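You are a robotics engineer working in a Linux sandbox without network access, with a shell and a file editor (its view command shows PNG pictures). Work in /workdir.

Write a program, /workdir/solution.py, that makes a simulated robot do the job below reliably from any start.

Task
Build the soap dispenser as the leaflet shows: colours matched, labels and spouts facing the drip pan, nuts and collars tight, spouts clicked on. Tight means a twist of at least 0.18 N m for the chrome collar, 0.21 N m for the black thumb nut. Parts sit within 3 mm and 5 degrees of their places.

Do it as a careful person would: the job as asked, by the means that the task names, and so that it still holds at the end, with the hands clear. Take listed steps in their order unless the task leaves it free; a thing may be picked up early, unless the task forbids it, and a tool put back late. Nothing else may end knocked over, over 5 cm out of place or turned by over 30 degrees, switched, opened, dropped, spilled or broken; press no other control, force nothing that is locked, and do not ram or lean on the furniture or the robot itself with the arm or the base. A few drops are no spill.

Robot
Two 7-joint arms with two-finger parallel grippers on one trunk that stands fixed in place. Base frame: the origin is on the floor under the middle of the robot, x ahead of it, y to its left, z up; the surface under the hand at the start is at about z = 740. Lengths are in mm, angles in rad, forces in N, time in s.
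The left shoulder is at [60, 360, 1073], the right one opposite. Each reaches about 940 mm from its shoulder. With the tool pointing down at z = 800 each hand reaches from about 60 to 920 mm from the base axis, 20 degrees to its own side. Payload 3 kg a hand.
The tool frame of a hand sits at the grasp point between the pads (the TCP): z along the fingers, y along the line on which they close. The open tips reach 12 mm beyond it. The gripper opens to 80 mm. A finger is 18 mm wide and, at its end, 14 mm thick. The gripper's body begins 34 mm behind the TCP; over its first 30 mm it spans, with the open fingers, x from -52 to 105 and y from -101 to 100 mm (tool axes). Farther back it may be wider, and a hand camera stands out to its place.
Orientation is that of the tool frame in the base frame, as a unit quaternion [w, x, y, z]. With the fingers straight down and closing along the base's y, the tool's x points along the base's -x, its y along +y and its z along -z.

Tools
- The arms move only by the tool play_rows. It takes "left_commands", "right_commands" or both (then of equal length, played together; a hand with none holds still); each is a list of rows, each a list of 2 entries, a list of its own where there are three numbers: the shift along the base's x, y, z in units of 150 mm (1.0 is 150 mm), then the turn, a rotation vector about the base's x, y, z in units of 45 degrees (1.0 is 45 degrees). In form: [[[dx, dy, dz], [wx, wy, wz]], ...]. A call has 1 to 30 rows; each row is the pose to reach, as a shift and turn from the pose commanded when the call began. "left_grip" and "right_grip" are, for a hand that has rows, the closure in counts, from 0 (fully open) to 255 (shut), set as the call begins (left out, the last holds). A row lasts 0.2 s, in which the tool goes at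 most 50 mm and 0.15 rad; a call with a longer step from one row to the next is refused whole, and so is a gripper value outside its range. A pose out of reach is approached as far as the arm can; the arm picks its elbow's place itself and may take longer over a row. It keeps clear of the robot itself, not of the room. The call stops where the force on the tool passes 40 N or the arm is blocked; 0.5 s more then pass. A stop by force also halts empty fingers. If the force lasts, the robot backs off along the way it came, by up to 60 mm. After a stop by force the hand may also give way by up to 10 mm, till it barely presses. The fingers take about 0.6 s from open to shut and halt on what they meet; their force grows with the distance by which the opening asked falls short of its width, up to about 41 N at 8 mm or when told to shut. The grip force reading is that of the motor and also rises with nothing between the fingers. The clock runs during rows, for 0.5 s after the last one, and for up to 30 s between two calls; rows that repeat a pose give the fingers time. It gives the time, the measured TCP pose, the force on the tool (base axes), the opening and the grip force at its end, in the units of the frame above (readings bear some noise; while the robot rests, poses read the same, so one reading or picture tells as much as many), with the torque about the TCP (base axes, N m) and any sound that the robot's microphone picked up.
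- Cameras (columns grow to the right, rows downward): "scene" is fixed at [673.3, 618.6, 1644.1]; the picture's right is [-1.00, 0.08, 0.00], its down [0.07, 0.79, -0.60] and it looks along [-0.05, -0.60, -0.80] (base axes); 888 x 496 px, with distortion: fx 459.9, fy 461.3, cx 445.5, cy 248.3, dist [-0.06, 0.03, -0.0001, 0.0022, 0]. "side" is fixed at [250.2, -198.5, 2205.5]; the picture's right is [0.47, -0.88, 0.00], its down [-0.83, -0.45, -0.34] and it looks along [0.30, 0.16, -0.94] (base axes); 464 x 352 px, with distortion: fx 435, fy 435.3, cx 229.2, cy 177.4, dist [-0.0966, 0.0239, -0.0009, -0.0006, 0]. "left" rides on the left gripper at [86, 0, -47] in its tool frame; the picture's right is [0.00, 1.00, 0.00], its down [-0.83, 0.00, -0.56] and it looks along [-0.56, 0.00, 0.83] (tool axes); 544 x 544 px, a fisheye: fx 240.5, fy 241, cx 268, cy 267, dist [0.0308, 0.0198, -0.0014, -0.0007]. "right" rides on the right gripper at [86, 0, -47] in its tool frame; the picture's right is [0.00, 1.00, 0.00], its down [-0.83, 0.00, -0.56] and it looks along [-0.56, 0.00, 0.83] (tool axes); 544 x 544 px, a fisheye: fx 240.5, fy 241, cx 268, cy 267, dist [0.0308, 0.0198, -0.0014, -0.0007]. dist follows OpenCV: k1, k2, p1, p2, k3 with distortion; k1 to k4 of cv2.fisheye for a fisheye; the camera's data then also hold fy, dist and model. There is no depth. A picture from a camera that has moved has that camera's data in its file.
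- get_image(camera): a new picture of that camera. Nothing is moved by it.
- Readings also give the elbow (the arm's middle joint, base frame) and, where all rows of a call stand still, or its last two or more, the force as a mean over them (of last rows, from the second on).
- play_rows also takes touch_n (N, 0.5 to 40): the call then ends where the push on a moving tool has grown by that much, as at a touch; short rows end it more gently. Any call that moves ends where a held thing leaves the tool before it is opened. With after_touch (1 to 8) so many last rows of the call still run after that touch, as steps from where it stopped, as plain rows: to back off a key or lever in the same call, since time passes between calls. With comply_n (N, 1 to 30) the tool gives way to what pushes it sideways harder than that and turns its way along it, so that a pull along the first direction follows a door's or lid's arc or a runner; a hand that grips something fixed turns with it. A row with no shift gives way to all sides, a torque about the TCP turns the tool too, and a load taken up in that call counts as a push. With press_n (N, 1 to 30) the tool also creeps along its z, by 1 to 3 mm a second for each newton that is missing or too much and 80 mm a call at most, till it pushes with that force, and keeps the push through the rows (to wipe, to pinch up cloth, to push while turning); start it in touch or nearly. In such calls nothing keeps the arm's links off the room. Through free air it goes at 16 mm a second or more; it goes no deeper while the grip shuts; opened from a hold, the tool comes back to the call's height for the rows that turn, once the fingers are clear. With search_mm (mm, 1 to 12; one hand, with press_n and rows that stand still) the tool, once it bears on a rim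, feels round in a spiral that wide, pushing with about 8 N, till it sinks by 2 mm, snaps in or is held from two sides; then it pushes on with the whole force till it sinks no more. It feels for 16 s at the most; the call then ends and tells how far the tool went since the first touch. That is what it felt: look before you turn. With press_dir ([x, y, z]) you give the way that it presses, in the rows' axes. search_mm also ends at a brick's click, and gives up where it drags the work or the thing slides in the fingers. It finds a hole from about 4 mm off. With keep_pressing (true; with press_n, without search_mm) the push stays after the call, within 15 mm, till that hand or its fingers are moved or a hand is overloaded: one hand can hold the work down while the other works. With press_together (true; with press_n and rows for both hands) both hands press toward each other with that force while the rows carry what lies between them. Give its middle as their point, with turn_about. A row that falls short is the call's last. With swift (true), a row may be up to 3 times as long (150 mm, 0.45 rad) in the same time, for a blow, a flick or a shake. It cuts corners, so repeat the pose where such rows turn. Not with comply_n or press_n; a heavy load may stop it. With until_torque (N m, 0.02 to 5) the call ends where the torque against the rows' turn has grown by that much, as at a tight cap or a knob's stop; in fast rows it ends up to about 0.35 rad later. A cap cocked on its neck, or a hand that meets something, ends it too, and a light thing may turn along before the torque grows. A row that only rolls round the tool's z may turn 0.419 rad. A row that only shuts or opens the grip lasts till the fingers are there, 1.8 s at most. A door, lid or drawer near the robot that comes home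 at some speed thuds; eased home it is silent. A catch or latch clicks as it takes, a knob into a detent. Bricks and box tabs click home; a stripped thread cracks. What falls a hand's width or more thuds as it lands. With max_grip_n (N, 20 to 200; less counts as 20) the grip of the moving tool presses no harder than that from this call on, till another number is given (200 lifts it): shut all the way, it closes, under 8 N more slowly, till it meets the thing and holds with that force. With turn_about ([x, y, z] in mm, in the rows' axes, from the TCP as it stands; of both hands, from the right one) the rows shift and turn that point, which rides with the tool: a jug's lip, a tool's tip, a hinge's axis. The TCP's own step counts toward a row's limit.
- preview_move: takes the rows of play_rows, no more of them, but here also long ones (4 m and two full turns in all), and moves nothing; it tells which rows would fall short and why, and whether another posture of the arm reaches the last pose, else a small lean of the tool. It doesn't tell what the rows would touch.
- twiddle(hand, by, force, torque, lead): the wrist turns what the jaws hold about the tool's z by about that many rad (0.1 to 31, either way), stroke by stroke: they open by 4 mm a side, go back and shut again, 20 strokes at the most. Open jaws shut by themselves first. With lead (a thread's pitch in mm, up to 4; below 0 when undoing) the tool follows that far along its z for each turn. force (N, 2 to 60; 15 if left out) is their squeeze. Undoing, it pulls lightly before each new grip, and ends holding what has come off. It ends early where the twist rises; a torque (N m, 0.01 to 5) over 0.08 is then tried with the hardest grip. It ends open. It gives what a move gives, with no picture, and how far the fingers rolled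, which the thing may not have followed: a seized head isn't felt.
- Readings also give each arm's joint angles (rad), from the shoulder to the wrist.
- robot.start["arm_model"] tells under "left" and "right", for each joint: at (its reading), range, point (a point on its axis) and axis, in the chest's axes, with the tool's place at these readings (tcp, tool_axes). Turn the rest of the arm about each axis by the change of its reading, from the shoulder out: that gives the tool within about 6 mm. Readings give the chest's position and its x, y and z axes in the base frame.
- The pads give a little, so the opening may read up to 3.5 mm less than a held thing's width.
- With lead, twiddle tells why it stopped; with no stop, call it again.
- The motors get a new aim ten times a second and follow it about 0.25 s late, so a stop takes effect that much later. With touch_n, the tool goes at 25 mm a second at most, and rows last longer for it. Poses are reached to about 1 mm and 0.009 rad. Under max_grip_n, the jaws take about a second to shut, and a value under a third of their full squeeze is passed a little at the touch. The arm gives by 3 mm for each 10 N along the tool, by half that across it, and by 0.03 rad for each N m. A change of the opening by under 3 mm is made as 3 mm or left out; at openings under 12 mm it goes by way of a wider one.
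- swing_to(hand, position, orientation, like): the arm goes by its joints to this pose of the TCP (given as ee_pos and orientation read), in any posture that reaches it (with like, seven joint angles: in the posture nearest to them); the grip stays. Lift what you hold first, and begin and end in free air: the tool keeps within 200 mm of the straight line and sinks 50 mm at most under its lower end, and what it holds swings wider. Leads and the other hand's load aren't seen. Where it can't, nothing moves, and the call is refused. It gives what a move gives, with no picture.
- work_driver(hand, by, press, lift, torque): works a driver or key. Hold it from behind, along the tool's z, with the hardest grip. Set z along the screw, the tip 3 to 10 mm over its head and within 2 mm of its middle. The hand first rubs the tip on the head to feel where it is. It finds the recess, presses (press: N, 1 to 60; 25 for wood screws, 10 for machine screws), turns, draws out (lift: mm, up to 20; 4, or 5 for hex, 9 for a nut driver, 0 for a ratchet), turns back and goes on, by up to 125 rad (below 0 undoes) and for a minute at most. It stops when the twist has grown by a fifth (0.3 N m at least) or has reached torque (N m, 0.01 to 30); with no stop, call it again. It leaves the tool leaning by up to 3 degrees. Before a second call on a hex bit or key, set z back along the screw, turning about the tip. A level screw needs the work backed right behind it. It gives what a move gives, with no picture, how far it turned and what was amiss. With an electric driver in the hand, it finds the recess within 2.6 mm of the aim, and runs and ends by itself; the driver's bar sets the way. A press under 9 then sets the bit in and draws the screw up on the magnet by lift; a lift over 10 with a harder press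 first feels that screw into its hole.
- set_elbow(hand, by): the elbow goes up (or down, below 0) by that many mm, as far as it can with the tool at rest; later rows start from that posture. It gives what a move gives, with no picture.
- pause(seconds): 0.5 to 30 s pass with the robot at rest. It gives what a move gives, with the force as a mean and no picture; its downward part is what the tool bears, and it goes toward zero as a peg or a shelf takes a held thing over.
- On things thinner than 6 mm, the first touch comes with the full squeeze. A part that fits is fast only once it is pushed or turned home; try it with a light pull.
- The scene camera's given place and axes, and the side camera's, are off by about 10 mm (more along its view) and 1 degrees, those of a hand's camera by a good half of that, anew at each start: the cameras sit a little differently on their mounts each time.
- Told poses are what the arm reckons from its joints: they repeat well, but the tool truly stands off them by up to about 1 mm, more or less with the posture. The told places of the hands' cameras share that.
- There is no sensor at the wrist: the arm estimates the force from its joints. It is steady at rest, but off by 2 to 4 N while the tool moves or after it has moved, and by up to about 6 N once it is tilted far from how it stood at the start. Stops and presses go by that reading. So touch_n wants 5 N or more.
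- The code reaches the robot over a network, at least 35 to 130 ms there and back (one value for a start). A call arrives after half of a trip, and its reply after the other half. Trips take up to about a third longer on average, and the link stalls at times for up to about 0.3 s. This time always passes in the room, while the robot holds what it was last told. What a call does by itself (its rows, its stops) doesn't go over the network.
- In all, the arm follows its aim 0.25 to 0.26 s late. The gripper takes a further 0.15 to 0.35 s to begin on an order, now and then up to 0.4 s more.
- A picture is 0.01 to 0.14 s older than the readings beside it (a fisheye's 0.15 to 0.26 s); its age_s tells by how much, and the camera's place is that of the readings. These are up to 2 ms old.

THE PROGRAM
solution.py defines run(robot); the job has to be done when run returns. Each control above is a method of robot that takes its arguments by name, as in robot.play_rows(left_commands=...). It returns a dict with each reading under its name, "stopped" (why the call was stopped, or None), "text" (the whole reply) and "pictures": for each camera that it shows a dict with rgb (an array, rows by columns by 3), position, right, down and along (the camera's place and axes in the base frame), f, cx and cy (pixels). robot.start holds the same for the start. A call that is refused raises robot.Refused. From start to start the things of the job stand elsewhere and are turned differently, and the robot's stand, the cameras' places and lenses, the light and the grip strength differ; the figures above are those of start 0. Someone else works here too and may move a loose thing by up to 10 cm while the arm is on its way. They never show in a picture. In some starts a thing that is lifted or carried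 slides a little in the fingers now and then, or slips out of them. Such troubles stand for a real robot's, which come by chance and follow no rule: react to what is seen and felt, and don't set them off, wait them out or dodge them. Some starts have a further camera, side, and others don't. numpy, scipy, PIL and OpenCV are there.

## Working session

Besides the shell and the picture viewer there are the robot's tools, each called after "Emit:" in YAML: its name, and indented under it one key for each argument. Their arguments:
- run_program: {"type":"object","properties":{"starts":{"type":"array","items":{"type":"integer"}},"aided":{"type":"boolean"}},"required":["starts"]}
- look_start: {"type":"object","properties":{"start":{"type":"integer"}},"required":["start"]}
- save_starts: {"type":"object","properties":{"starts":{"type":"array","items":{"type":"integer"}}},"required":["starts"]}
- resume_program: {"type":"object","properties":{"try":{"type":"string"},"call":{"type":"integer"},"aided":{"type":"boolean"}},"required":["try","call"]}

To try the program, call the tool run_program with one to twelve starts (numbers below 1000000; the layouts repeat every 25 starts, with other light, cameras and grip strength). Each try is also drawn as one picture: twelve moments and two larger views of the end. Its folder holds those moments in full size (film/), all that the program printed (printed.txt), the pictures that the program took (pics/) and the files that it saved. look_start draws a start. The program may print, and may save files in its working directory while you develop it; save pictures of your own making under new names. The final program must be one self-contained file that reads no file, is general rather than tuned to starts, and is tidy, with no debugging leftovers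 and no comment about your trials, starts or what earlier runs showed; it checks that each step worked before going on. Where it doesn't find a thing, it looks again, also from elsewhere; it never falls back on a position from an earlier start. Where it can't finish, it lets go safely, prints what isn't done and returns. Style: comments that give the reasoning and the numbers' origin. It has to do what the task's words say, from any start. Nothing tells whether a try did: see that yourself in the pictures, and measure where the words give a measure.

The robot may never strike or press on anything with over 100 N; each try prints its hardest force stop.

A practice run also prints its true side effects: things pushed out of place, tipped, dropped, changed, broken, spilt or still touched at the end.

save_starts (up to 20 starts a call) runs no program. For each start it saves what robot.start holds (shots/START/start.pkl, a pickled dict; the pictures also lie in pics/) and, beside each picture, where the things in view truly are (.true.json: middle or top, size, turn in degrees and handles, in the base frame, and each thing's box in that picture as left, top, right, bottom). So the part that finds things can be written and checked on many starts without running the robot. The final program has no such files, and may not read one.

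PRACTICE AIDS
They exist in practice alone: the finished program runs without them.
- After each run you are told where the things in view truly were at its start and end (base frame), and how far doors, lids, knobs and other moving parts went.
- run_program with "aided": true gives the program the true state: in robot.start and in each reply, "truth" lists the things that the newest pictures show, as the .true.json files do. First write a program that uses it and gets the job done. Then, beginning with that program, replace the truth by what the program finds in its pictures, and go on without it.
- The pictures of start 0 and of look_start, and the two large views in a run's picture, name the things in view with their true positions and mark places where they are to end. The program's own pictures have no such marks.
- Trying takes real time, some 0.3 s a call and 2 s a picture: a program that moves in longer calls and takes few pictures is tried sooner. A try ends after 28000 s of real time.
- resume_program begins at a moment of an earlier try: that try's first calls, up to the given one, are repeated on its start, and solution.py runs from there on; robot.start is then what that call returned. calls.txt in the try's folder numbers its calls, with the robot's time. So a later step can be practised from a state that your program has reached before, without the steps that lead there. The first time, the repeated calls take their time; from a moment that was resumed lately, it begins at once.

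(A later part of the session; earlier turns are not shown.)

View /workdir/runs/019_start14/film.png

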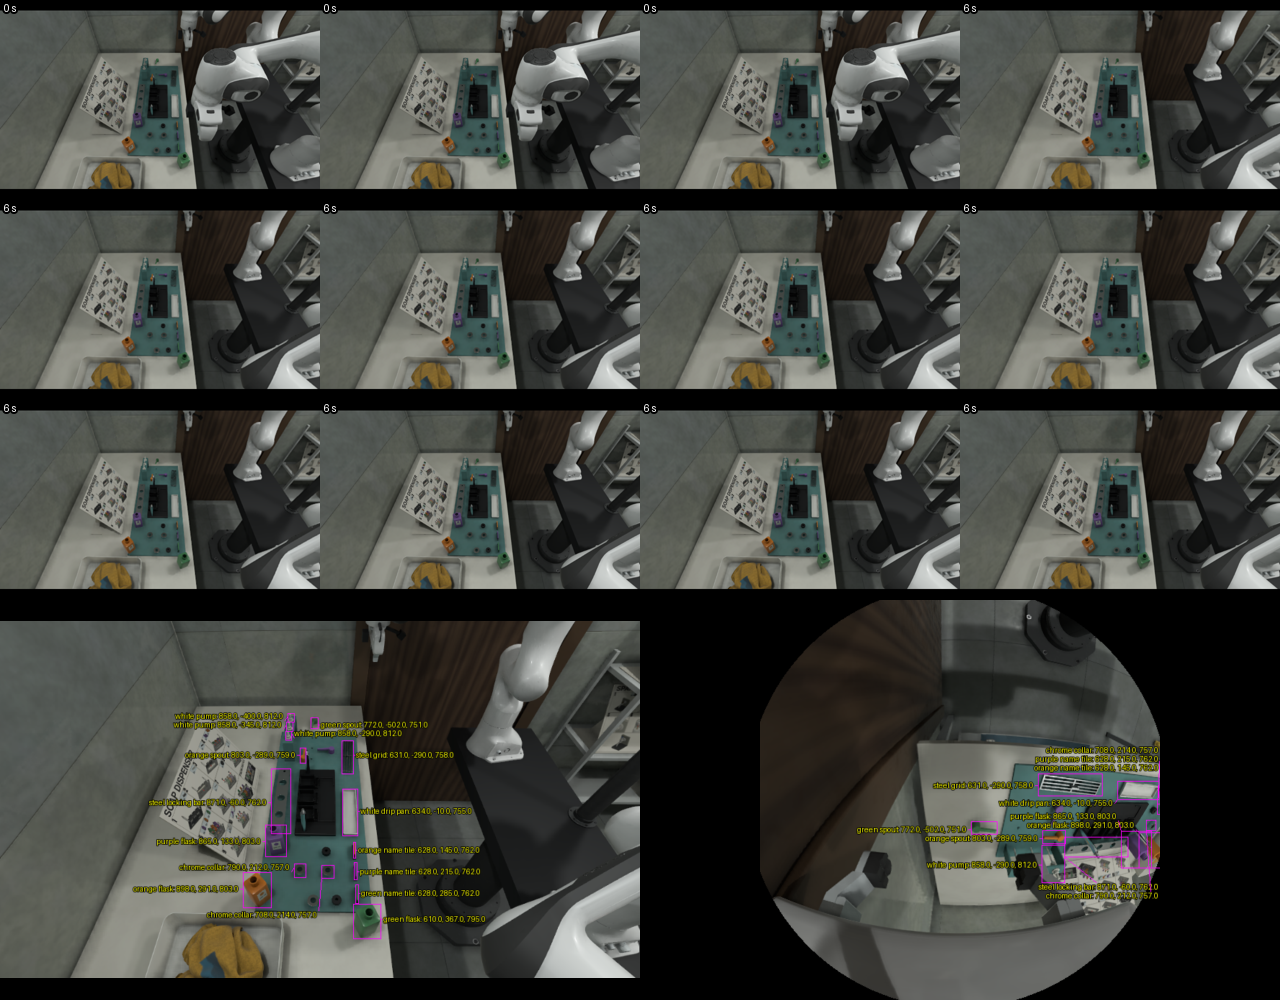

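```bash
cd /workdir && grep -n "def park" -A6 src_018/55_scout.py; grep -v '^[0-9|]*     [lr] ' runs/019_start19/log.txt | cut -c1-170 | sed -n 1,150p
```

```text
46:    def park(self, arm):
47-        """Beside the robot, out of the other arm's way and clear of the table."""
48-        T = tool_at((470, arm.side * 430, 1020))
49-        if max(apart(arm.pose, T)) > 5:
50-            self.travel(arm, T)
51-
52-    def look(self, arm, T=None, gap=None):
5|9 STRAIGHTEN left -0.4,0.1,-0.2,2.1,0.0,1.0,-0.6 None
7|11 MAT 0.52 740.0,-160.0 0.0
7|11 SURVEY 
41|65   fit begin base e0.61 d -0.1,-0.0,-0.0 r 0.0,0.0,-0.0  pic 17
41|65   fit begin bar e0.86 d -0.1,0.1,0.0 r -0.0,-0.0,-0.0 tru -0.4,-0.7,-0.5 pic 17
41|65   fit begin gtile e0.00 d -0.1,-0.4,0.0 r -0.0,-0.0,-0.0 tru 0.2,139.6,-0.0 pic 17
41|65   fit begin gtile e0.02 d 20.8,4.3,-0.0 r 0.0,0.0,13.7 tru -20.6,64.9,0.0 pic 17
41|65   fit begin gtile e0.58 d -0.3,-0.2,-0.0 r -0.0,0.0,0.1 tru 0.5,-0.6,0.0 pic 17
41|65   fit begin otile e0.75 d -0.1,-0.4,-0.0 r 0.0,0.0,-0.0 tru 0.2,-0.4,0.0 pic 17
41|65   fit begin ptile e0.63 d -0.2,-0.6,0.1 r 0.0,0.0,0.1 tru 0.4,-0.2,-0.1 pic 17
41|65   fit begin pump e0.66 d 0.4,-0.3,0.0 r -0.0,0.0,-0.0 tru -0.7,-0.7,-0.5 pic 17
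41|65   fit begin pump e0.68 d 0.6,-0.6,0.0 r 0.0,0.0,-0.0 tru -0.9,-0.4,-0.5 pic 17
41|65   fit begin pump e0.66 d 0.6,-1.0,0.0 r -0.0,-0.0,-0.0 tru -1.0,-0.0,-0.5 pic 17
41|65 SEARCH search_table 27s gflask 697.8,165.1,803.9 t0 e0.65 ; oflask 697.0,73.5,804.0 t0 e0.73 ; pflask 801.9,38.3,803.8 t0 e0.68 ; pan 622.9,-159.7,755.0 t0 e0.91 ; 
41|65 LABEL gtile 0.0,0.0,0.0,0.0,0.0,0.0,0.0,0.0
41|65 LABEL otile 0.0,0.0,0.0,0.0,0.0,0.0,0.0,0.0
41|65 LABEL ptile 0.0,0.0,0.0,0.0,0.0,0.0,0.0,0.0
41|65 LABEL gflask ok
41|65 LABEL oflask ok
41|65 LABEL pflask ok
41|65 PLAN pan 622.9,-159.7,755.0 t0  right lean 0>0 w2/16 final cost 0.5
43|100   fit approach pan e0.93 d 0.8,-0.0,0.0 r -0.0,-0.0,-0.1 tru -0.7,-0.2,-0.1 pic 18
43|100   fit approach pan e0.91 d 0.0,-0.0,0.0 r -0.0,-0.0,-0.0 tru 0.0,-0.3,-0.1 pic 18
49|108   fit check_hold pan e0.95 d 0.0,-0.0,0.8 r 0.1,0.0,-0.0 tru -0.9,0.1,-0.7 pic 19
49|108   base check_host e0.78 d 0.2,-0.3 r-0.15 783.5,-159.9 pic 19
55|115   fit verify pan e0.95 d 0.3,-0.3,0.3 r -0.0,-0.1,-0.1 tru -0.7,-0.1,-0.2 pic 20
55|115 PLAN grid 613.3,-374.0,757.2 t2  right lean 2>0 w4/16 final cost 0.7
57|119   fit approach grid e0.77 d 0.1,-0.0,0.0 r -0.0,0.0,-0.4 tru -0.4,0.0,0.8 pic 21
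57|119   fit approach grid e0.72 d -0.1,0.1,0.0 r -0.0,0.0,-0.4 tru -0.2,-0.1,0.8 pic 21
63|128   fit check_hold grid e0.76 d 0.0,0.3,1.6 r -0.4,0.1,0.0 tru -0.1,-0.6,-1.2 pic 22
63|128   base check_host e0.77 d 1.4,-0.2 r-0.18 784.7,-159.7 pic 22
63|128   fit check_host pan e0.68 d 0.0,0.0,0.0 r -0.0,-0.0,-0.0 tru -0.7,-0.2,-0.2 pic 22
69|135   fit verify grid e0.78 d 0.8,0.3,0.1 r -0.1,-0.1,-0.2 tru -0.5,-0.5,-0.1 pic 23
69|135 LOOK_FOR_LABEL gtile
72|144 LABEL gtile ok
72|144 LABEL otile 0.0,0.0,0.0,0.0,0.0,0.0,0.0,0.0
72|144 LABEL ptile 0.0,0.0,0.0,0.0,0.0,0.0,0.0,0.0
72|144 PLAN gtile 627.5,185.6,762.0 t0  left lean 21>21 w44/56 final cost 6.9
74|147   fit approach gtile e0.76 d -0.1,-1.2,-0.0 r 0.0,-0.0,7.0 tru 0.6,0.6,0.0 pic 25
74|147 INSPECT gtile
78|161 STRAIGHTEN left -0.6,0.1,0.1,2.1,-0.0,1.0,-0.6 None
82|169 SEARCH inspect 3s gtile 627.7,185.3,762.2 t0 e0.63 tru 0.3,-0.3,-0.2
82|169 LABEL otile 0.0,0.0,0.0,0.0,0.0,0.0,0.0,0.0
82|169 LABEL ptile 0.0,0.0,0.0,0.0,0.0,0.0,0.0,0.0
82|169 PLAN gtile 627.7,185.3,762.2 t0  left lean 21>21 w44/56 final cost 6.9
84|176   fit approach gtile e0.78 d 1.4,-0.0,-0.0 r 0.0,-0.0,0.5 tru -1.1,-0.3,-0.2 pic 29
84|176   fit approach gtile e0.67 d 0.1,-0.1,0.2 r -0.0,0.0,-0.0 tru 0.1,-0.2,-0.4 pic 29
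90|186   fit check_hold gtile e0.72 d 0.1,-0.0,0.8 r -0.0,-2.8,-0.0 tru 0.0,-0.5,-0.7 pic 30
90|186   base check_host e0.72 d -0.0,0.0 r-0.08 783.3,-159.5 pic 30
97|194   fit verify gtile e0.76 d 0.9,-0.1,0.1 r 0.0,0.0,-0.0 tru -1.1,-0.3,-0.1 pic 31
97|194   label gtile 0.0,18.2,0.0,0.0,0.0,0.0,0.0,0.0
97|194   label gtile 0.0,18.2,0.0,0.0,0.0,0.0,0.0,0.0
97|194 LOOK_FOR_LABEL otile
99|198 LABEL otile ok
99|198 LABEL ptile 0.0,0.0,0.0,0.0,0.0,0.0,0.0,0.0
99|198 PLAN otile 627.8,45.4,762.0 t0  right lean 21>21 w44/56 final cost 5.9
102|207   fit approach otile e0.86 d 0.5,-0.3,-0.0 r -0.0,-0.0,0.0 tru -0.3,-0.1,0.0 pic 33
102|207   fit approach otile e0.82 d 0.1,-0.2,0.2 r -0.0,0.0,-0.1 tru 0.2,-0.2,-0.1 pic 33
108|217   fit check_hold otile e0.82 d 0.1,-0.0,0.1 r -0.0,-5.8,-0.0 tru 0.0,-0.0,0.6 pic 34
108|217   base check_host e0.66 d -0.5,0.2 r-0.13 782.8,-159.4 pic 34
114|224   fit verify otile e0.80 d 0.2,-0.1,0.1 r 0.0,0.0,-0.0 tru -0.6,-0.3,-0.1 pic 35
114|224   label otile 0.1,15.4,0.0,0.0,0.0,0.0,0.0,0.0
114|224   label otile 0.1,15.4,0.0,0.0,0.0,0.0,0.0,0.0
114|224 LOOK_FOR_LABEL ptile
117|232 LABEL ptile ok
117|232 PLAN ptile 627.6,115.2,762.1 t0  right lean 21>21 w44/56 final cost 4.4
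120|242   fit approach ptile e0.75 d -0.4,0.1,-0.0 r -0.0,-0.0,-6.8 tru 0.8,-0.4,-0.0 pic 37
120|242 INSPECT ptile
127|264 SEARCH inspect 1s ptile 628.1,115.3,762.2 t0 e0.79 tru -0.1,-0.3,-0.2
127|264 PLAN ptile 628.1,115.3,762.2 t0  right lean 21>21 w44/56 final cost 4.4
129|272 STRAIGHTEN left -0.4,0.1,-0.2,2.1,0.0,1.0,-0.6 None
131|278   fit approach ptile e0.79 d 0.1,-0.1,-0.0 r -0.0,-0.0,1.9 tru -0.2,-0.2,-0.2 pic 41
131|278   fit approach ptile e0.80 d -0.4,-0.1,0.2 r 0.0,0.0,1.8 tru 0.3,-0.2,-0.5 pic 41
137|288   fit check_hold ptile e0.86 d 0.2,-0.1,0.5 r 0.1,-5.2,-0.0 tru -0.1,-0.6,0.0 pic 42
137|288   base check_host e0.70 d -0.5,-0.0 r-0.06 782.9,-159.6 pic 42
143|295   fit verify ptile e0.85 d 0.4,-0.5,0.1 r 0.0,0.0,-0.2 tru -0.8,0.1,-0.0 pic 43
143|295   label ptile 0.0,13.5,0.0,0.0,0.0,0.0,0.0,0.0
143|295   label ptile 0.0,13.5,0.0,0.0,0.0,0.0,0.0,0.0
143|295 MAKE_ROOM 
143|295 PLAN bar 871.4,-159.3,762.5 t0 aside right lean 14>14 w46/58 to 635.2,-385.2 cost 16.0
146|305   fit approach bar e0.84 d -0.3,-0.3,0.0 r 0.0,0.0,-0.0 tru -0.1,-0.5,-0.6 pic 44
146|305   fit approach bar e0.86 d -0.1,-0.1,0.1 r -0.0,-0.0,-0.0 tru -0.3,-0.7,-0.6 pic 44
152|318   fit check_hold bar e0.84 d -0.5,-0.0,1.1 r -0.2,-0.4,-0.1 tru -0.6,-0.6,-1.1 pic 45
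156|324 PLAN gflask 697.8,165.1,803.9 t0  right lean 7>7 w48/64 final cost 3.0
159|334   fit approach gflask e0.64 d 1.0,0.6,-0.0 r -0.0,0.0,-2.0 tru -0.8,-0.7,-0.9 pic 46
159|334   fit approach gflask e0.62 d 0.0,-0.1,0.2 r -0.0,-0.0,-0.4 tru 0.2,-0.1,-1.1 pic 46
165|346   fit check_hold gflask e0.49 d -0.4,0.1,-0.4 r -1.3,-0.1,-0.1 tru 0.6,-0.8,0.1 pic 47
165|346   base check_host e0.76 d -0.1,-0.1 r-0.02 783.2,-159.7 pic 47
171|354   fit verify gflask e0.64 d -0.4,0.1,0.0 r 0.0,-0.1,-0.8 tru 0.1,-0.6,-0.5 pic 48
171|354   label gflask 0.0,0.0,4.9,4.9,0.0,0.0,0.0,0.0
173|360 STRAIGHTEN right -0.7,0.1,0.1,2.1,-0.0,1.0,-0.6 None
175|365   label gflask 3.0,17.5,0.0,0.0,0.0,0.0,0.0,0.0
175|365 MAKE_ROOM 
175|365 PLAN oflask 697.0,73.5,804.0 t0  right lean 0>0 w24/44 final cost 1.6
178|377   fit approach oflask e0.82 d 0.7,0.3,-0.1 r -0.0,0.0,0.8 tru -0.7,-0.8,-0.9 pic 50
178|377   fit approach oflask e0.73 d 0.0,-0.0,0.3 r 0.0,-0.0,-0.2 tru 0.0,-0.5,-1.3 pic 50
184|391   fit check_hold oflask e0.65 d 1.0,-0.1,-1.5 r -0.0,2.3,0.1 tru -1.7,0.1,1.1 pic 51
184|391   base check_host e0.73 d -0.4,-0.1 r0.02 782.9,-159.7 pic 51
190|398   fit verify oflask e0.71 d 0.2,0.1,-0.0 r -0.0,-0.1,0.7 tru -0.5,-0.6,-0.4 pic 52
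190|398   label oflask 0.6,4.4,0.0,0.0,0.0,0.0,0.0,0.0
190|398   label oflask 0.6,4.4,0.0,0.0,0.0,0.0,0.0,0.0
190|398 MAKE_ROOM 
190|398 PLAN pflask 801.9,38.3,803.8 t0  right lean 14>14 w24/44 final cost 4.0
192|402   fit approach pflask e0.61 d 0.6,-0.6,-0.1 r 0.0,-0.0,-3.1 tru -0.5,0.2,-0.7 pic 53
192|402   fit approach pflask e0.65 d 0.0,-0.2,0.2 r -0.0,-0.0,-0.5 tru 0.1,-0.2,-1.0 pic 53
198|413   fit check_hold pflask e0.47 d -0.2,0.1,-0.0 r 0.4,0.4,0.0 tru 0.1,-0.2,-0.4 pic 54
198|413   base check_host e0.75 d -0.9,0.1 r0.01 782.4,-159.4 pic 54
204|420   fit verify pflask e0.60 d -0.1,-0.1,-0.1 r -0.0,-0.2,-1.0 tru -0.3,-0.3,-0.4 pic 55
204|420   label pflask 0.8,5.6,0.0,0.0,0.0,0.0,0.0,0.0
204|420   label pflask 0.8,5.6,0.0,0.0,0.0,0.0,0.0,0.0
204|420 PLAN bar 636.1,-384.8,750.6 t0  right lean 0>0 w42/56 final cost 0.6
206|424   fit approach bar e0.85 d -1.9,-0.1,0.0 r -0.0,0.0,-0.6 tru -0.2,-0.1,-0.6 pic 56
206|424 INSPECT bar
212|439 SEARCH inspect 2s bar 634.4,-384.6,750.6 t0 e0.85 tru -0.4,-0.4,-0.6
212|439 PLAN bar 634.4,-384.6,750.6 t0  right lean 0>0 w42/56 final cost 0.5
215|449   fit approach bar e0.85 d -0.2,0.2,0.0 r 0.0,-0.0,-0.1 tru -0.3,-0.6,-0.7 pic 60
215|449   fit approach bar e0.85 d -0.0,0.1,0.1 r -0.0,-0.0,-0.0 tru -0.4,-0.5,-0.7 pic 60
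221|461   fit check_hold bar e0.74 d 0.1,-0.6,0.4 r -0.0,-0.0,-0.2 tru -0.9,-0.1,-0.8 pic 61
221|461   base check_host e0.54 d -0.7,0.1 r0.21 782.7,-159.5 pic 61
227|469   fit verify bar e0.78 d 0.2,-0.5,0.2 r 0.1,-0.0,-0.2 tru -0.6,0.1,-0.1 pic 62
227|469 PLAN nut 767.1,258.8,747.3 t0  left lean 7>7 w27/43 final cost 2.9
230|477   fit approach nut e0.00 d 2.1,3.5,0.0 r -0.0,0.0,-0.0  pic 63
230|477 INSPECT nut
237|498 SEARCH inspect 1s nut None
237|498 PRINT nut: it is not where it was
237|498 LET_GO 
237|498 REVIEW 
247|517   fit confirm collar e0.81 d 0.1,-0.6,0.0 r -0.0,0.0,0.0 tru -0.3,-0.1,0.5 pic 71
247|517   fit confirm collar e0.75 d 0.0,-0.5,0.0 r 0.0,0.0,0.0 tru 57.0,3.0,0.5 pic 71
247|517 SEARCH review 1s nut 742.0,329.7,747.3 t0 e0.52 
247|517 PLAN nut 742.0,329.7,747.3 t0  left lean 7>7 w27/43 final cost 1.6
249|522   fit approach nut e0.73 d 2.2,-0.4,0.0 r 0.0,-0.0,0.0  pic 72
249|522   fit approach nut e0.53 d 0.1,0.0,0.0 r 0.0,0.0,0.0  pic 72
255|532   fit check_hold nut e0.30 d 0.0,-0.0,-0.2 r 0.5,0.9,0.0  pic 73
255|532   base check_host e0.68 d -0.9,0.1 r0.17 782.5,-159.4 pic 73
261|538   fit verify nut e0.65 d 1.5,-1.2,0.2 r -0.0,-0.0,0.0  pic 74
261|538 TIGHTEN nut
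269|559 TWIST 247 0.00
275|572 TWIST 248 0.10
281|582 TWIST 247 -0.01
286|592 TWIST 248 0.02
292|603 TWIST 247 0.04
298|614 TWIST 248 0.08
303|625 TWIST 247 0.06
309|636 TWIST 247 0.00
315|647 TWIST 229 0.28
319|654 TWIST 12 0.29
320|655 PLAN nut 589.2,152.2,757.5 t3  right lean 3>0 w27/43 final cost 0.4
322|661   fit approach nut e0.62 d -0.4,-0.7,-0.0 r -0.0,0.0,-0.4  pic 76
322|661   fit approach nut e0.55 d 0.0,-0.1,0.0 r 0.0,0.0,0.0  pic 76
```

```bash
cd /workdir && grep -v '^[0-9|]*     [lr] ' runs/019_start19/log.txt | cut -c1-150 | sed -n 151,330p | grep -v "base check_host\|check_host.*flask"
```

```text
328|672   fit check_hold nut e0.52 d 0.1,0.0,-0.1 r -0.0,3.2,-0.0  pic 77
358|712   fit verify nut e0.65 d 1.1,-0.2,0.1 r 0.0,-0.0,-0.0  pic 78
358|712 TIGHTEN nut
365|727 TWIST 248 -0.19
370|737 TWIST 248 -0.17
375|747 TWIST 247 0.07
381|757 TWIST 247 0.00
387|768 TWIST 247 -0.04
392|780 TWIST 248 -0.08
397|790 TWIST 248 0.00
402|800 TWIST 247 -0.01
407|810 TWIST 231 0.25
412|818 TWIST 11 0.29
413|819 MAKE_ROOM 
413|819 PLAN pump 858.7,-389.3,812.5 t0  right lean 7>7 w8/24 final cost 1.4
415|825   fit approach pump e0.57 d 0.4,-0.4,0.0 r -0.0,-0.0,0.0 tru -1.1,-0.3,-0.5 pic 80
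415|825   fit approach pump e0.63 d 0.0,-0.2,0.0 r -0.0,0.0,-0.0 tru -0.8,-0.5,-0.6 pic 80
421|836   fit check_hold pump e0.50 d 0.2,-0.2,-0.0 r -0.6,2.1,-0.0 tru -0.6,-0.4,-0.2 pic 81
427|847   fit verify pump e0.53 d 0.3,-0.2,-0.0 r -0.0,-0.0,-0.0 tru -0.4,-0.6,-0.5 pic 82
427|847 MAKE_ROOM 
427|847 PLAN pump 858.9,-444.6,812.5 t0  right lean 7>7 w8/24 final cost 1.4
429|850   fit approach pump e0.62 d -0.1,-0.4,-0.0 r -0.0,-0.0,0.0 tru -0.8,0.0,-0.5 pic 83
429|850   fit approach pump e0.66 d -0.0,-0.1,0.0 r 0.0,-0.0,-0.0 tru -0.9,-0.3,-0.5 pic 83
435|861   fit check_hold pump e0.48 d 0.0,0.2,0.3 r -0.0,0.2,-0.0 tru -0.7,-0.4,-0.7 pic 84
441|871   fit verify pump e0.55 d 0.3,0.3,0.0 r -0.0,-0.0,-0.0 tru -0.7,-0.9,-0.4 pic 85
441|871 MAKE_ROOM 
441|871 PLAN pump 859.0,-500.0,812.5 t0  right lean 7>7 w8/24 final cost 1.4
443|875   fit approach pump e0.67 d -0.4,0.3,-0.0 r -0.0,-0.0,-0.0 tru -0.6,-0.4,-0.5 pic 86
443|875   fit approach pump e0.67 d -0.0,0.1,0.0 r -0.0,-0.0,-0.0 tru -1.0,-0.2,-0.6 pic 86
449|886   fit check_hold pump e0.48 d 0.0,-0.1,-0.4 r -1.0,2.9,0.0 tru -0.7,-0.7,0.6 pic 87
455|896   fit verify pump e0.55 d 0.6,-0.3,-0.0 r -0.0,-0.0,-0.0 tru -1.1,-0.4,-0.4 pic 88
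455|896 PLAN collar 618.7,254.6,748.5 t0  right lean 14>14 w34/50 final cost 4.8
457|901   fit approach collar e0.74 d 1.0,0.6,-0.0 r -0.0,0.0,0.0 tru -0.7,-0.3,0.5 pic 89
457|901   fit approach collar e0.70 d 0.1,0.1,0.0 r 0.0,-0.0,-0.0 tru 0.3,0.3,0.5 pic 89
463|911   fit check_hold collar e0.79 d 0.0,0.0,0.8 r -0.1,0.2,0.0 tru 0.0,0.2,0.2 pic 90
470|920   fit verify collar e0.59 d 0.5,-0.1,0.0 r -0.0,0.0,-0.0 tru -1.0,0.4,1.0 pic 91
470|920 TIGHTEN collar
477|936 TWIST 247 -0.00
482|947 TWIST 248 0.00
488|958 TWIST 247 0.32
492|965 TWIST 12 0.32
493|966 PLAN collar 830.2,183.7,756.5 t0  left lean 0>0 w34/50 to 635.0,-97.2 cost 8.1
496|976   fit approach collar e0.81 d 0.1,-0.3,0.0 r 0.0,-0.0,0.0 tru -0.3,-0.4,0.5 pic 93
496|976   fit approach collar e0.83 d 0.1,-0.2,0.0 r 0.0,0.0,-0.0 tru -0.3,-0.5,0.5 pic 93
502|988   fit check_hold collar e0.41 d -0.0,0.0,1.3 r -1.9,-1.9,0.0 tru -0.5,-0.2,0.2 pic 94
506|993 PLAN collar 634.5,-97.4,756.6 t0  right lean 0>0 w34/50 final cost 1.5
509|1004   fit approach collar e0.96 d 0.3,0.3,-0.0 r -0.0,0.0,0.1 tru -0.8,0.1,0.4 pic 95
509|1004   fit approach collar e0.96 d 0.3,0.3,-0.0 r -0.0,0.0,0.1 tru -0.8,0.1,0.4 pic 95
515|1012   fit check_hold collar e0.53 d 0.0,0.0,0.5 r -0.1,0.4,-0.0 tru -0.4,-0.7,0.3 pic 96
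521|1020   fit verify collar e0.58 d 0.5,-0.3,0.0 r 0.0,0.0,0.0 tru -0.4,-0.3,1.0 pic 97
521|1020 TIGHTEN collar
528|1036 TWIST 247 0.25
532|1043 TWIST 12 0.00
536|1051 TWIST 235 0.00
541|1061 TWIST 246 0.33
545|1068 TWIST 12 0.30
546|1069 PLAN collar 773.0,180.5,756.5 t0  left lean 0>0 w34/50 to 635.0,-97.2 cost 7.6
549|1080   fit approach collar e0.86 d 0.6,-0.2,0.0 r -0.0,-0.0,0.0 tru 9.4,-268.3,111.5 pic 99
549|1080   fit approach collar e0.84 d 0.3,-0.1,0.0 r -0.0,-0.0,-0.0 tru 9.7,-268.4,111.4 pic 99
555|1089   fit check_hold collar e0.43 d -0.0,0.2,1.0 r -2.2,-2.1,-0.0 tru 147.5,9.3,85.0 pic 100
559|1095 PLAN collar 635.2,-97.5,756.5 t0  right lean 0>0 w34/50 final cost 1.5
562|1105   fit approach collar e0.95 d 0.6,0.3,0.0 r 0.0,-0.0,-0.0 tru 147.2,9.2,111.5 pic 101
562|1105   fit approach collar e0.95 d 0.6,0.3,0.0 r 0.0,-0.0,-0.0 tru 147.2,9.2,111.5 pic 101
568|1114   fit check_hold collar e0.51 d 0.0,0.0,1.4 r -0.0,0.0,-0.0 tru -0.4,72.5,-61.4 pic 102
574|1122   fit verify collar e0.62 d 0.6,-0.2,0.0 r 0.0,-0.0,0.0 tru -1.6,72.3,-4.9 pic 103
574|1122 TIGHTEN collar
581|1137 TWIST 247 0.00
587|1148 TWIST 247 0.00
592|1158 TWIST 247 0.28
596|1166 TWIST 12 0.28
597|1167 PLAN gspout 782.7,-531.9,759.4 t0  right lean 28>28 w24/40 final cost 6.6
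600|1175   fit approach gspout e0.55 d -0.1,-0.2,-0.0 r 0.0,0.0,0.3 tru 0.4,-0.9,-0.3 pic 105
600|1175   fit approach gspout e0.60 d 0.1,-0.2,-0.2 r 0.0,0.0,0.2 tru 0.3,-0.9,-0.2 pic 105
606|1185   fit check_hold gspout e0.65 d 0.2,-0.0,0.8 r 0.2,-0.6,0.4 tru -0.9,-0.9,-0.6 pic 106
612|1193   fit verify gspout e0.58 d -0.4,-0.2,-0.0 r 0.0,-0.0,0.5 tru 0.3,-0.5,0.6 pic 107
612|1193 PLAN ospout 714.0,-355.2,759.5 t0  right lean 0>0 w24/40 final cost 1.1
614|1197   fit approach ospout e0.76 d -0.1,0.0,-0.0 r 0.0,0.0,-0.5 tru 0.1,-0.8,-0.5 pic 108
614|1197   fit approach ospout e0.79 d -0.0,0.0,-0.0 r 0.0,-0.0,-0.2 tru 0.0,-0.8,-0.5 pic 108
620|1206   fit check_hold ospout e0.60 d 0.0,-0.2,-1.8 r 3.5,-4.2,1.1 tru -0.3,-3.0,2.1 pic 109
626|1215   fit verify ospout e0.53 d -1.5,-0.4,-0.0 r 0.0,-0.0,1.3 tru -0.4,-1.7,0.6 pic 110
626|1215 INSPECT pspout
632|1234 SEARCH inspect 2s pspout 660.6,-576.1,749.1 t90 e0.67 
632|1234 PLAN pspout 660.6,-576.1,749.1 t90 aside right lean 42>24 w69/80 to 630.6,-73.7 cost 16.1
635|1246   fit approach pspout e0.76 d -0.0,-0.2,-0.0 r -0.0,-0.0,0.4  pic 114
635|1246   fit approach pspout e0.69 d -0.0,-0.0,0.2 r -0.0,-0.0,0.1  pic 114
640|1256 PRINT purple spout: the jaws shut to 0.0 mm, not 69.3
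640|1256 LET_GO 
640|1256 REVIEW 
651|1278 SEARCH review 4s pspout 627.4,-560.1,748.8 t90 e0.67 
651|1278 INSPECT pspout
658|1300 SEARCH inspect 3s pspout 628.1,-559.9,749.0 t90 e0.56 
658|1300 PLAN pspout 628.1,-559.9,749.0 t90 aside right lean 28>50 w69/80 to 644.6,-75.9 cost 16.2
660|1308   fit approach pspout e0.57 d 0.0,-0.0,-0.0 r -0.0,0.0,0.2  pic 123
660|1308   fit approach pspout e0.57 d -0.0,-0.1,0.2 r -0.0,0.0,0.2  pic 123
665|1317 PRINT purple spout: the jaws shut to 22.6 mm, not 69.3
665|1317 LET_GO 
665|1317 REVIEW 
676|1337 SEARCH review 7s pspout 609.9,-558.7,751.2 t62 e0.48 
676|1337 INSPECT pspout
684|1367 SEARCH inspect 3s pspout 609.0,-554.8,752.8 t123 e0.68 
684|1367 PLAN pspout 609.0,-554.8,752.8 t123 aside right lean 19>14 w69/80 to 669.5,140.7 cost 25.4
687|1382   fit approach pspout e0.79 d -0.2,-0.2,-0.0 r 0.0,-0.0,0.2  pic 132
687|1382   fit approach pspout e0.70 d -0.1,-0.2,-0.2 r -0.0,-0.0,0.3  pic 132
693|1394   fit check_hold pspout e0.69 d -0.6,-0.1,0.7 r 1.0,-1.6,-1.8  pic 133
697|1400 INSPECT pspout
704|1420 SEARCH inspect 2s pspout 690.5,127.3,757.6 t90 e0.61 
704|1420 PLAN pspout 690.5,127.3,757.6 t90 aside left lean 42>36 w69/80 to 632.7,-73.9 cost 15.8
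706|1426   fit approach pspout e0.72 d 0.4,0.2,-0.0 r 0.0,-0.0,1.2  pic 137
706|1426   fit approach pspout e0.63 d 0.0,0.0,0.1 r 0.0,-0.0,0.0  pic 137
711|1435 PRINT purple spout: the jaws shut to 0.0 mm, not 69.3
711|1435 LET_GO 
711|1435 REVIEW 
720|1454 SEARCH review 3s pspout 673.2,77.7,756.9 t90 e0.66 
720|1454 INSPECT pspout
727|1474 SEARCH inspect 2s pspout 673.0,77.9,757.1 t90 e0.61 
727|1474 PLAN pspout 673.0,77.9,757.1 t90 aside left lean 28>38 w69/80 to 630.6,-73.7 cost 16.1
729|1481   fit approach pspout e0.61 d 0.2,0.3,-0.0 r -0.0,-0.0,0.4  pic 145
729|1481   fit approach pspout e0.61 d 0.1,0.1,0.3 r 0.0,-0.0,0.1  pic 145
735|1490   fit check_hold pspout e0.31 d -0.2,-0.1,0.3 r 0.1,1.5,1.5  pic 146
739|1496 PLAN pspout 634.6,-97.3,759.5 t0  right lean 0>0 w24/40 final cost 0.2
741|1503 STRAIGHTEN left -0.5,0.1,-0.1,2.1,0.0,1.0,-0.6 None
743|1508   fit approach pspout e0.68 d -4.4,-0.1,-0.1 r -0.0,-0.0,3.1  pic 147
743|1508 INSPECT pspout
752|1534 SEARCH inspect 2s pspout 630.3,-97.1,759.7 t0 e0.54 
752|1534 PLAN pspout 630.3,-97.1,759.7 t0  right lean 0>0 w24/40 final cost 0.3
754|1544 STRAIGHTEN left -0.5,0.1,-0.1,2.1,0.0,1.0,-0.6 None
756|1548   fit approach pspout e0.68 d -0.3,-0.7,-0.1 r -0.0,-0.0,0.2  pic 151
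756|1548   fit approach pspout e0.56 d -0.1,-0.1,0.0 r -0.0,-0.0,-0.1  pic 151
762|1559   fit check_hold pspout e0.37 d -0.2,0.1,1.4 r 1.7,2.0,0.4  pic 152
768|1567   fit verify pspout e0.50 d -1.0,0.9,-0.0 r -0.0,-0.0,-0.6  pic 153
768|1567 Traceback (most recent call last):
  File "solution.py", line 2402, in run
    try: _run(REC)
         ~~~~^^^^^
  File "solution.py", line 2325, in run
    job.build()
    ~~~~~~~~~^^
  File "solution.py", line 1964, in build
    self.confirm([world.base, *order], self.look_round(points, 4, (HIGH + 45, HIGH + 90)))
    ~~~~~~~~~~~~^^^^^^^^^^^^^^^^^^^^^^^^^^^^^^^^^^^^^^^^^^^^^^^^^^^^^^^^^^^^^^^^^^^^^^^^^^
  File "solution.py", line 1855, in confirm
    evidence, T = world.refine_base(views)
                  ~~~~~~~~~~~~~~~~~^^^^^^^
  File "solution.py", line 2363, in g
    r = f(*a, **k)
  File "solution.py", line 1026, in refine_base
    T = fit(whole, self.base.T, views, others, FLAT, reaches=CLOSE_UP)
  File "solution.py", line 684, in fit
    moved = screw(robust_step(*map(np.concatenate, zip(*rows)), stiffness(doubt), unscrew(moved), 0.3 * reach)) @ moved
                  ~~~~~~~~~~~^^^^^^^^^^^^^^^^^^^^^^^^^^^^^^^^^^^^^^^^^^^^^^^^^^^^^^^^^^^^^^^^^^^^^^^^^^^^^^^^^
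TypeError: robust_step() missing 3 required positional arguments: 'prior', 'offset', and 'scale'
```

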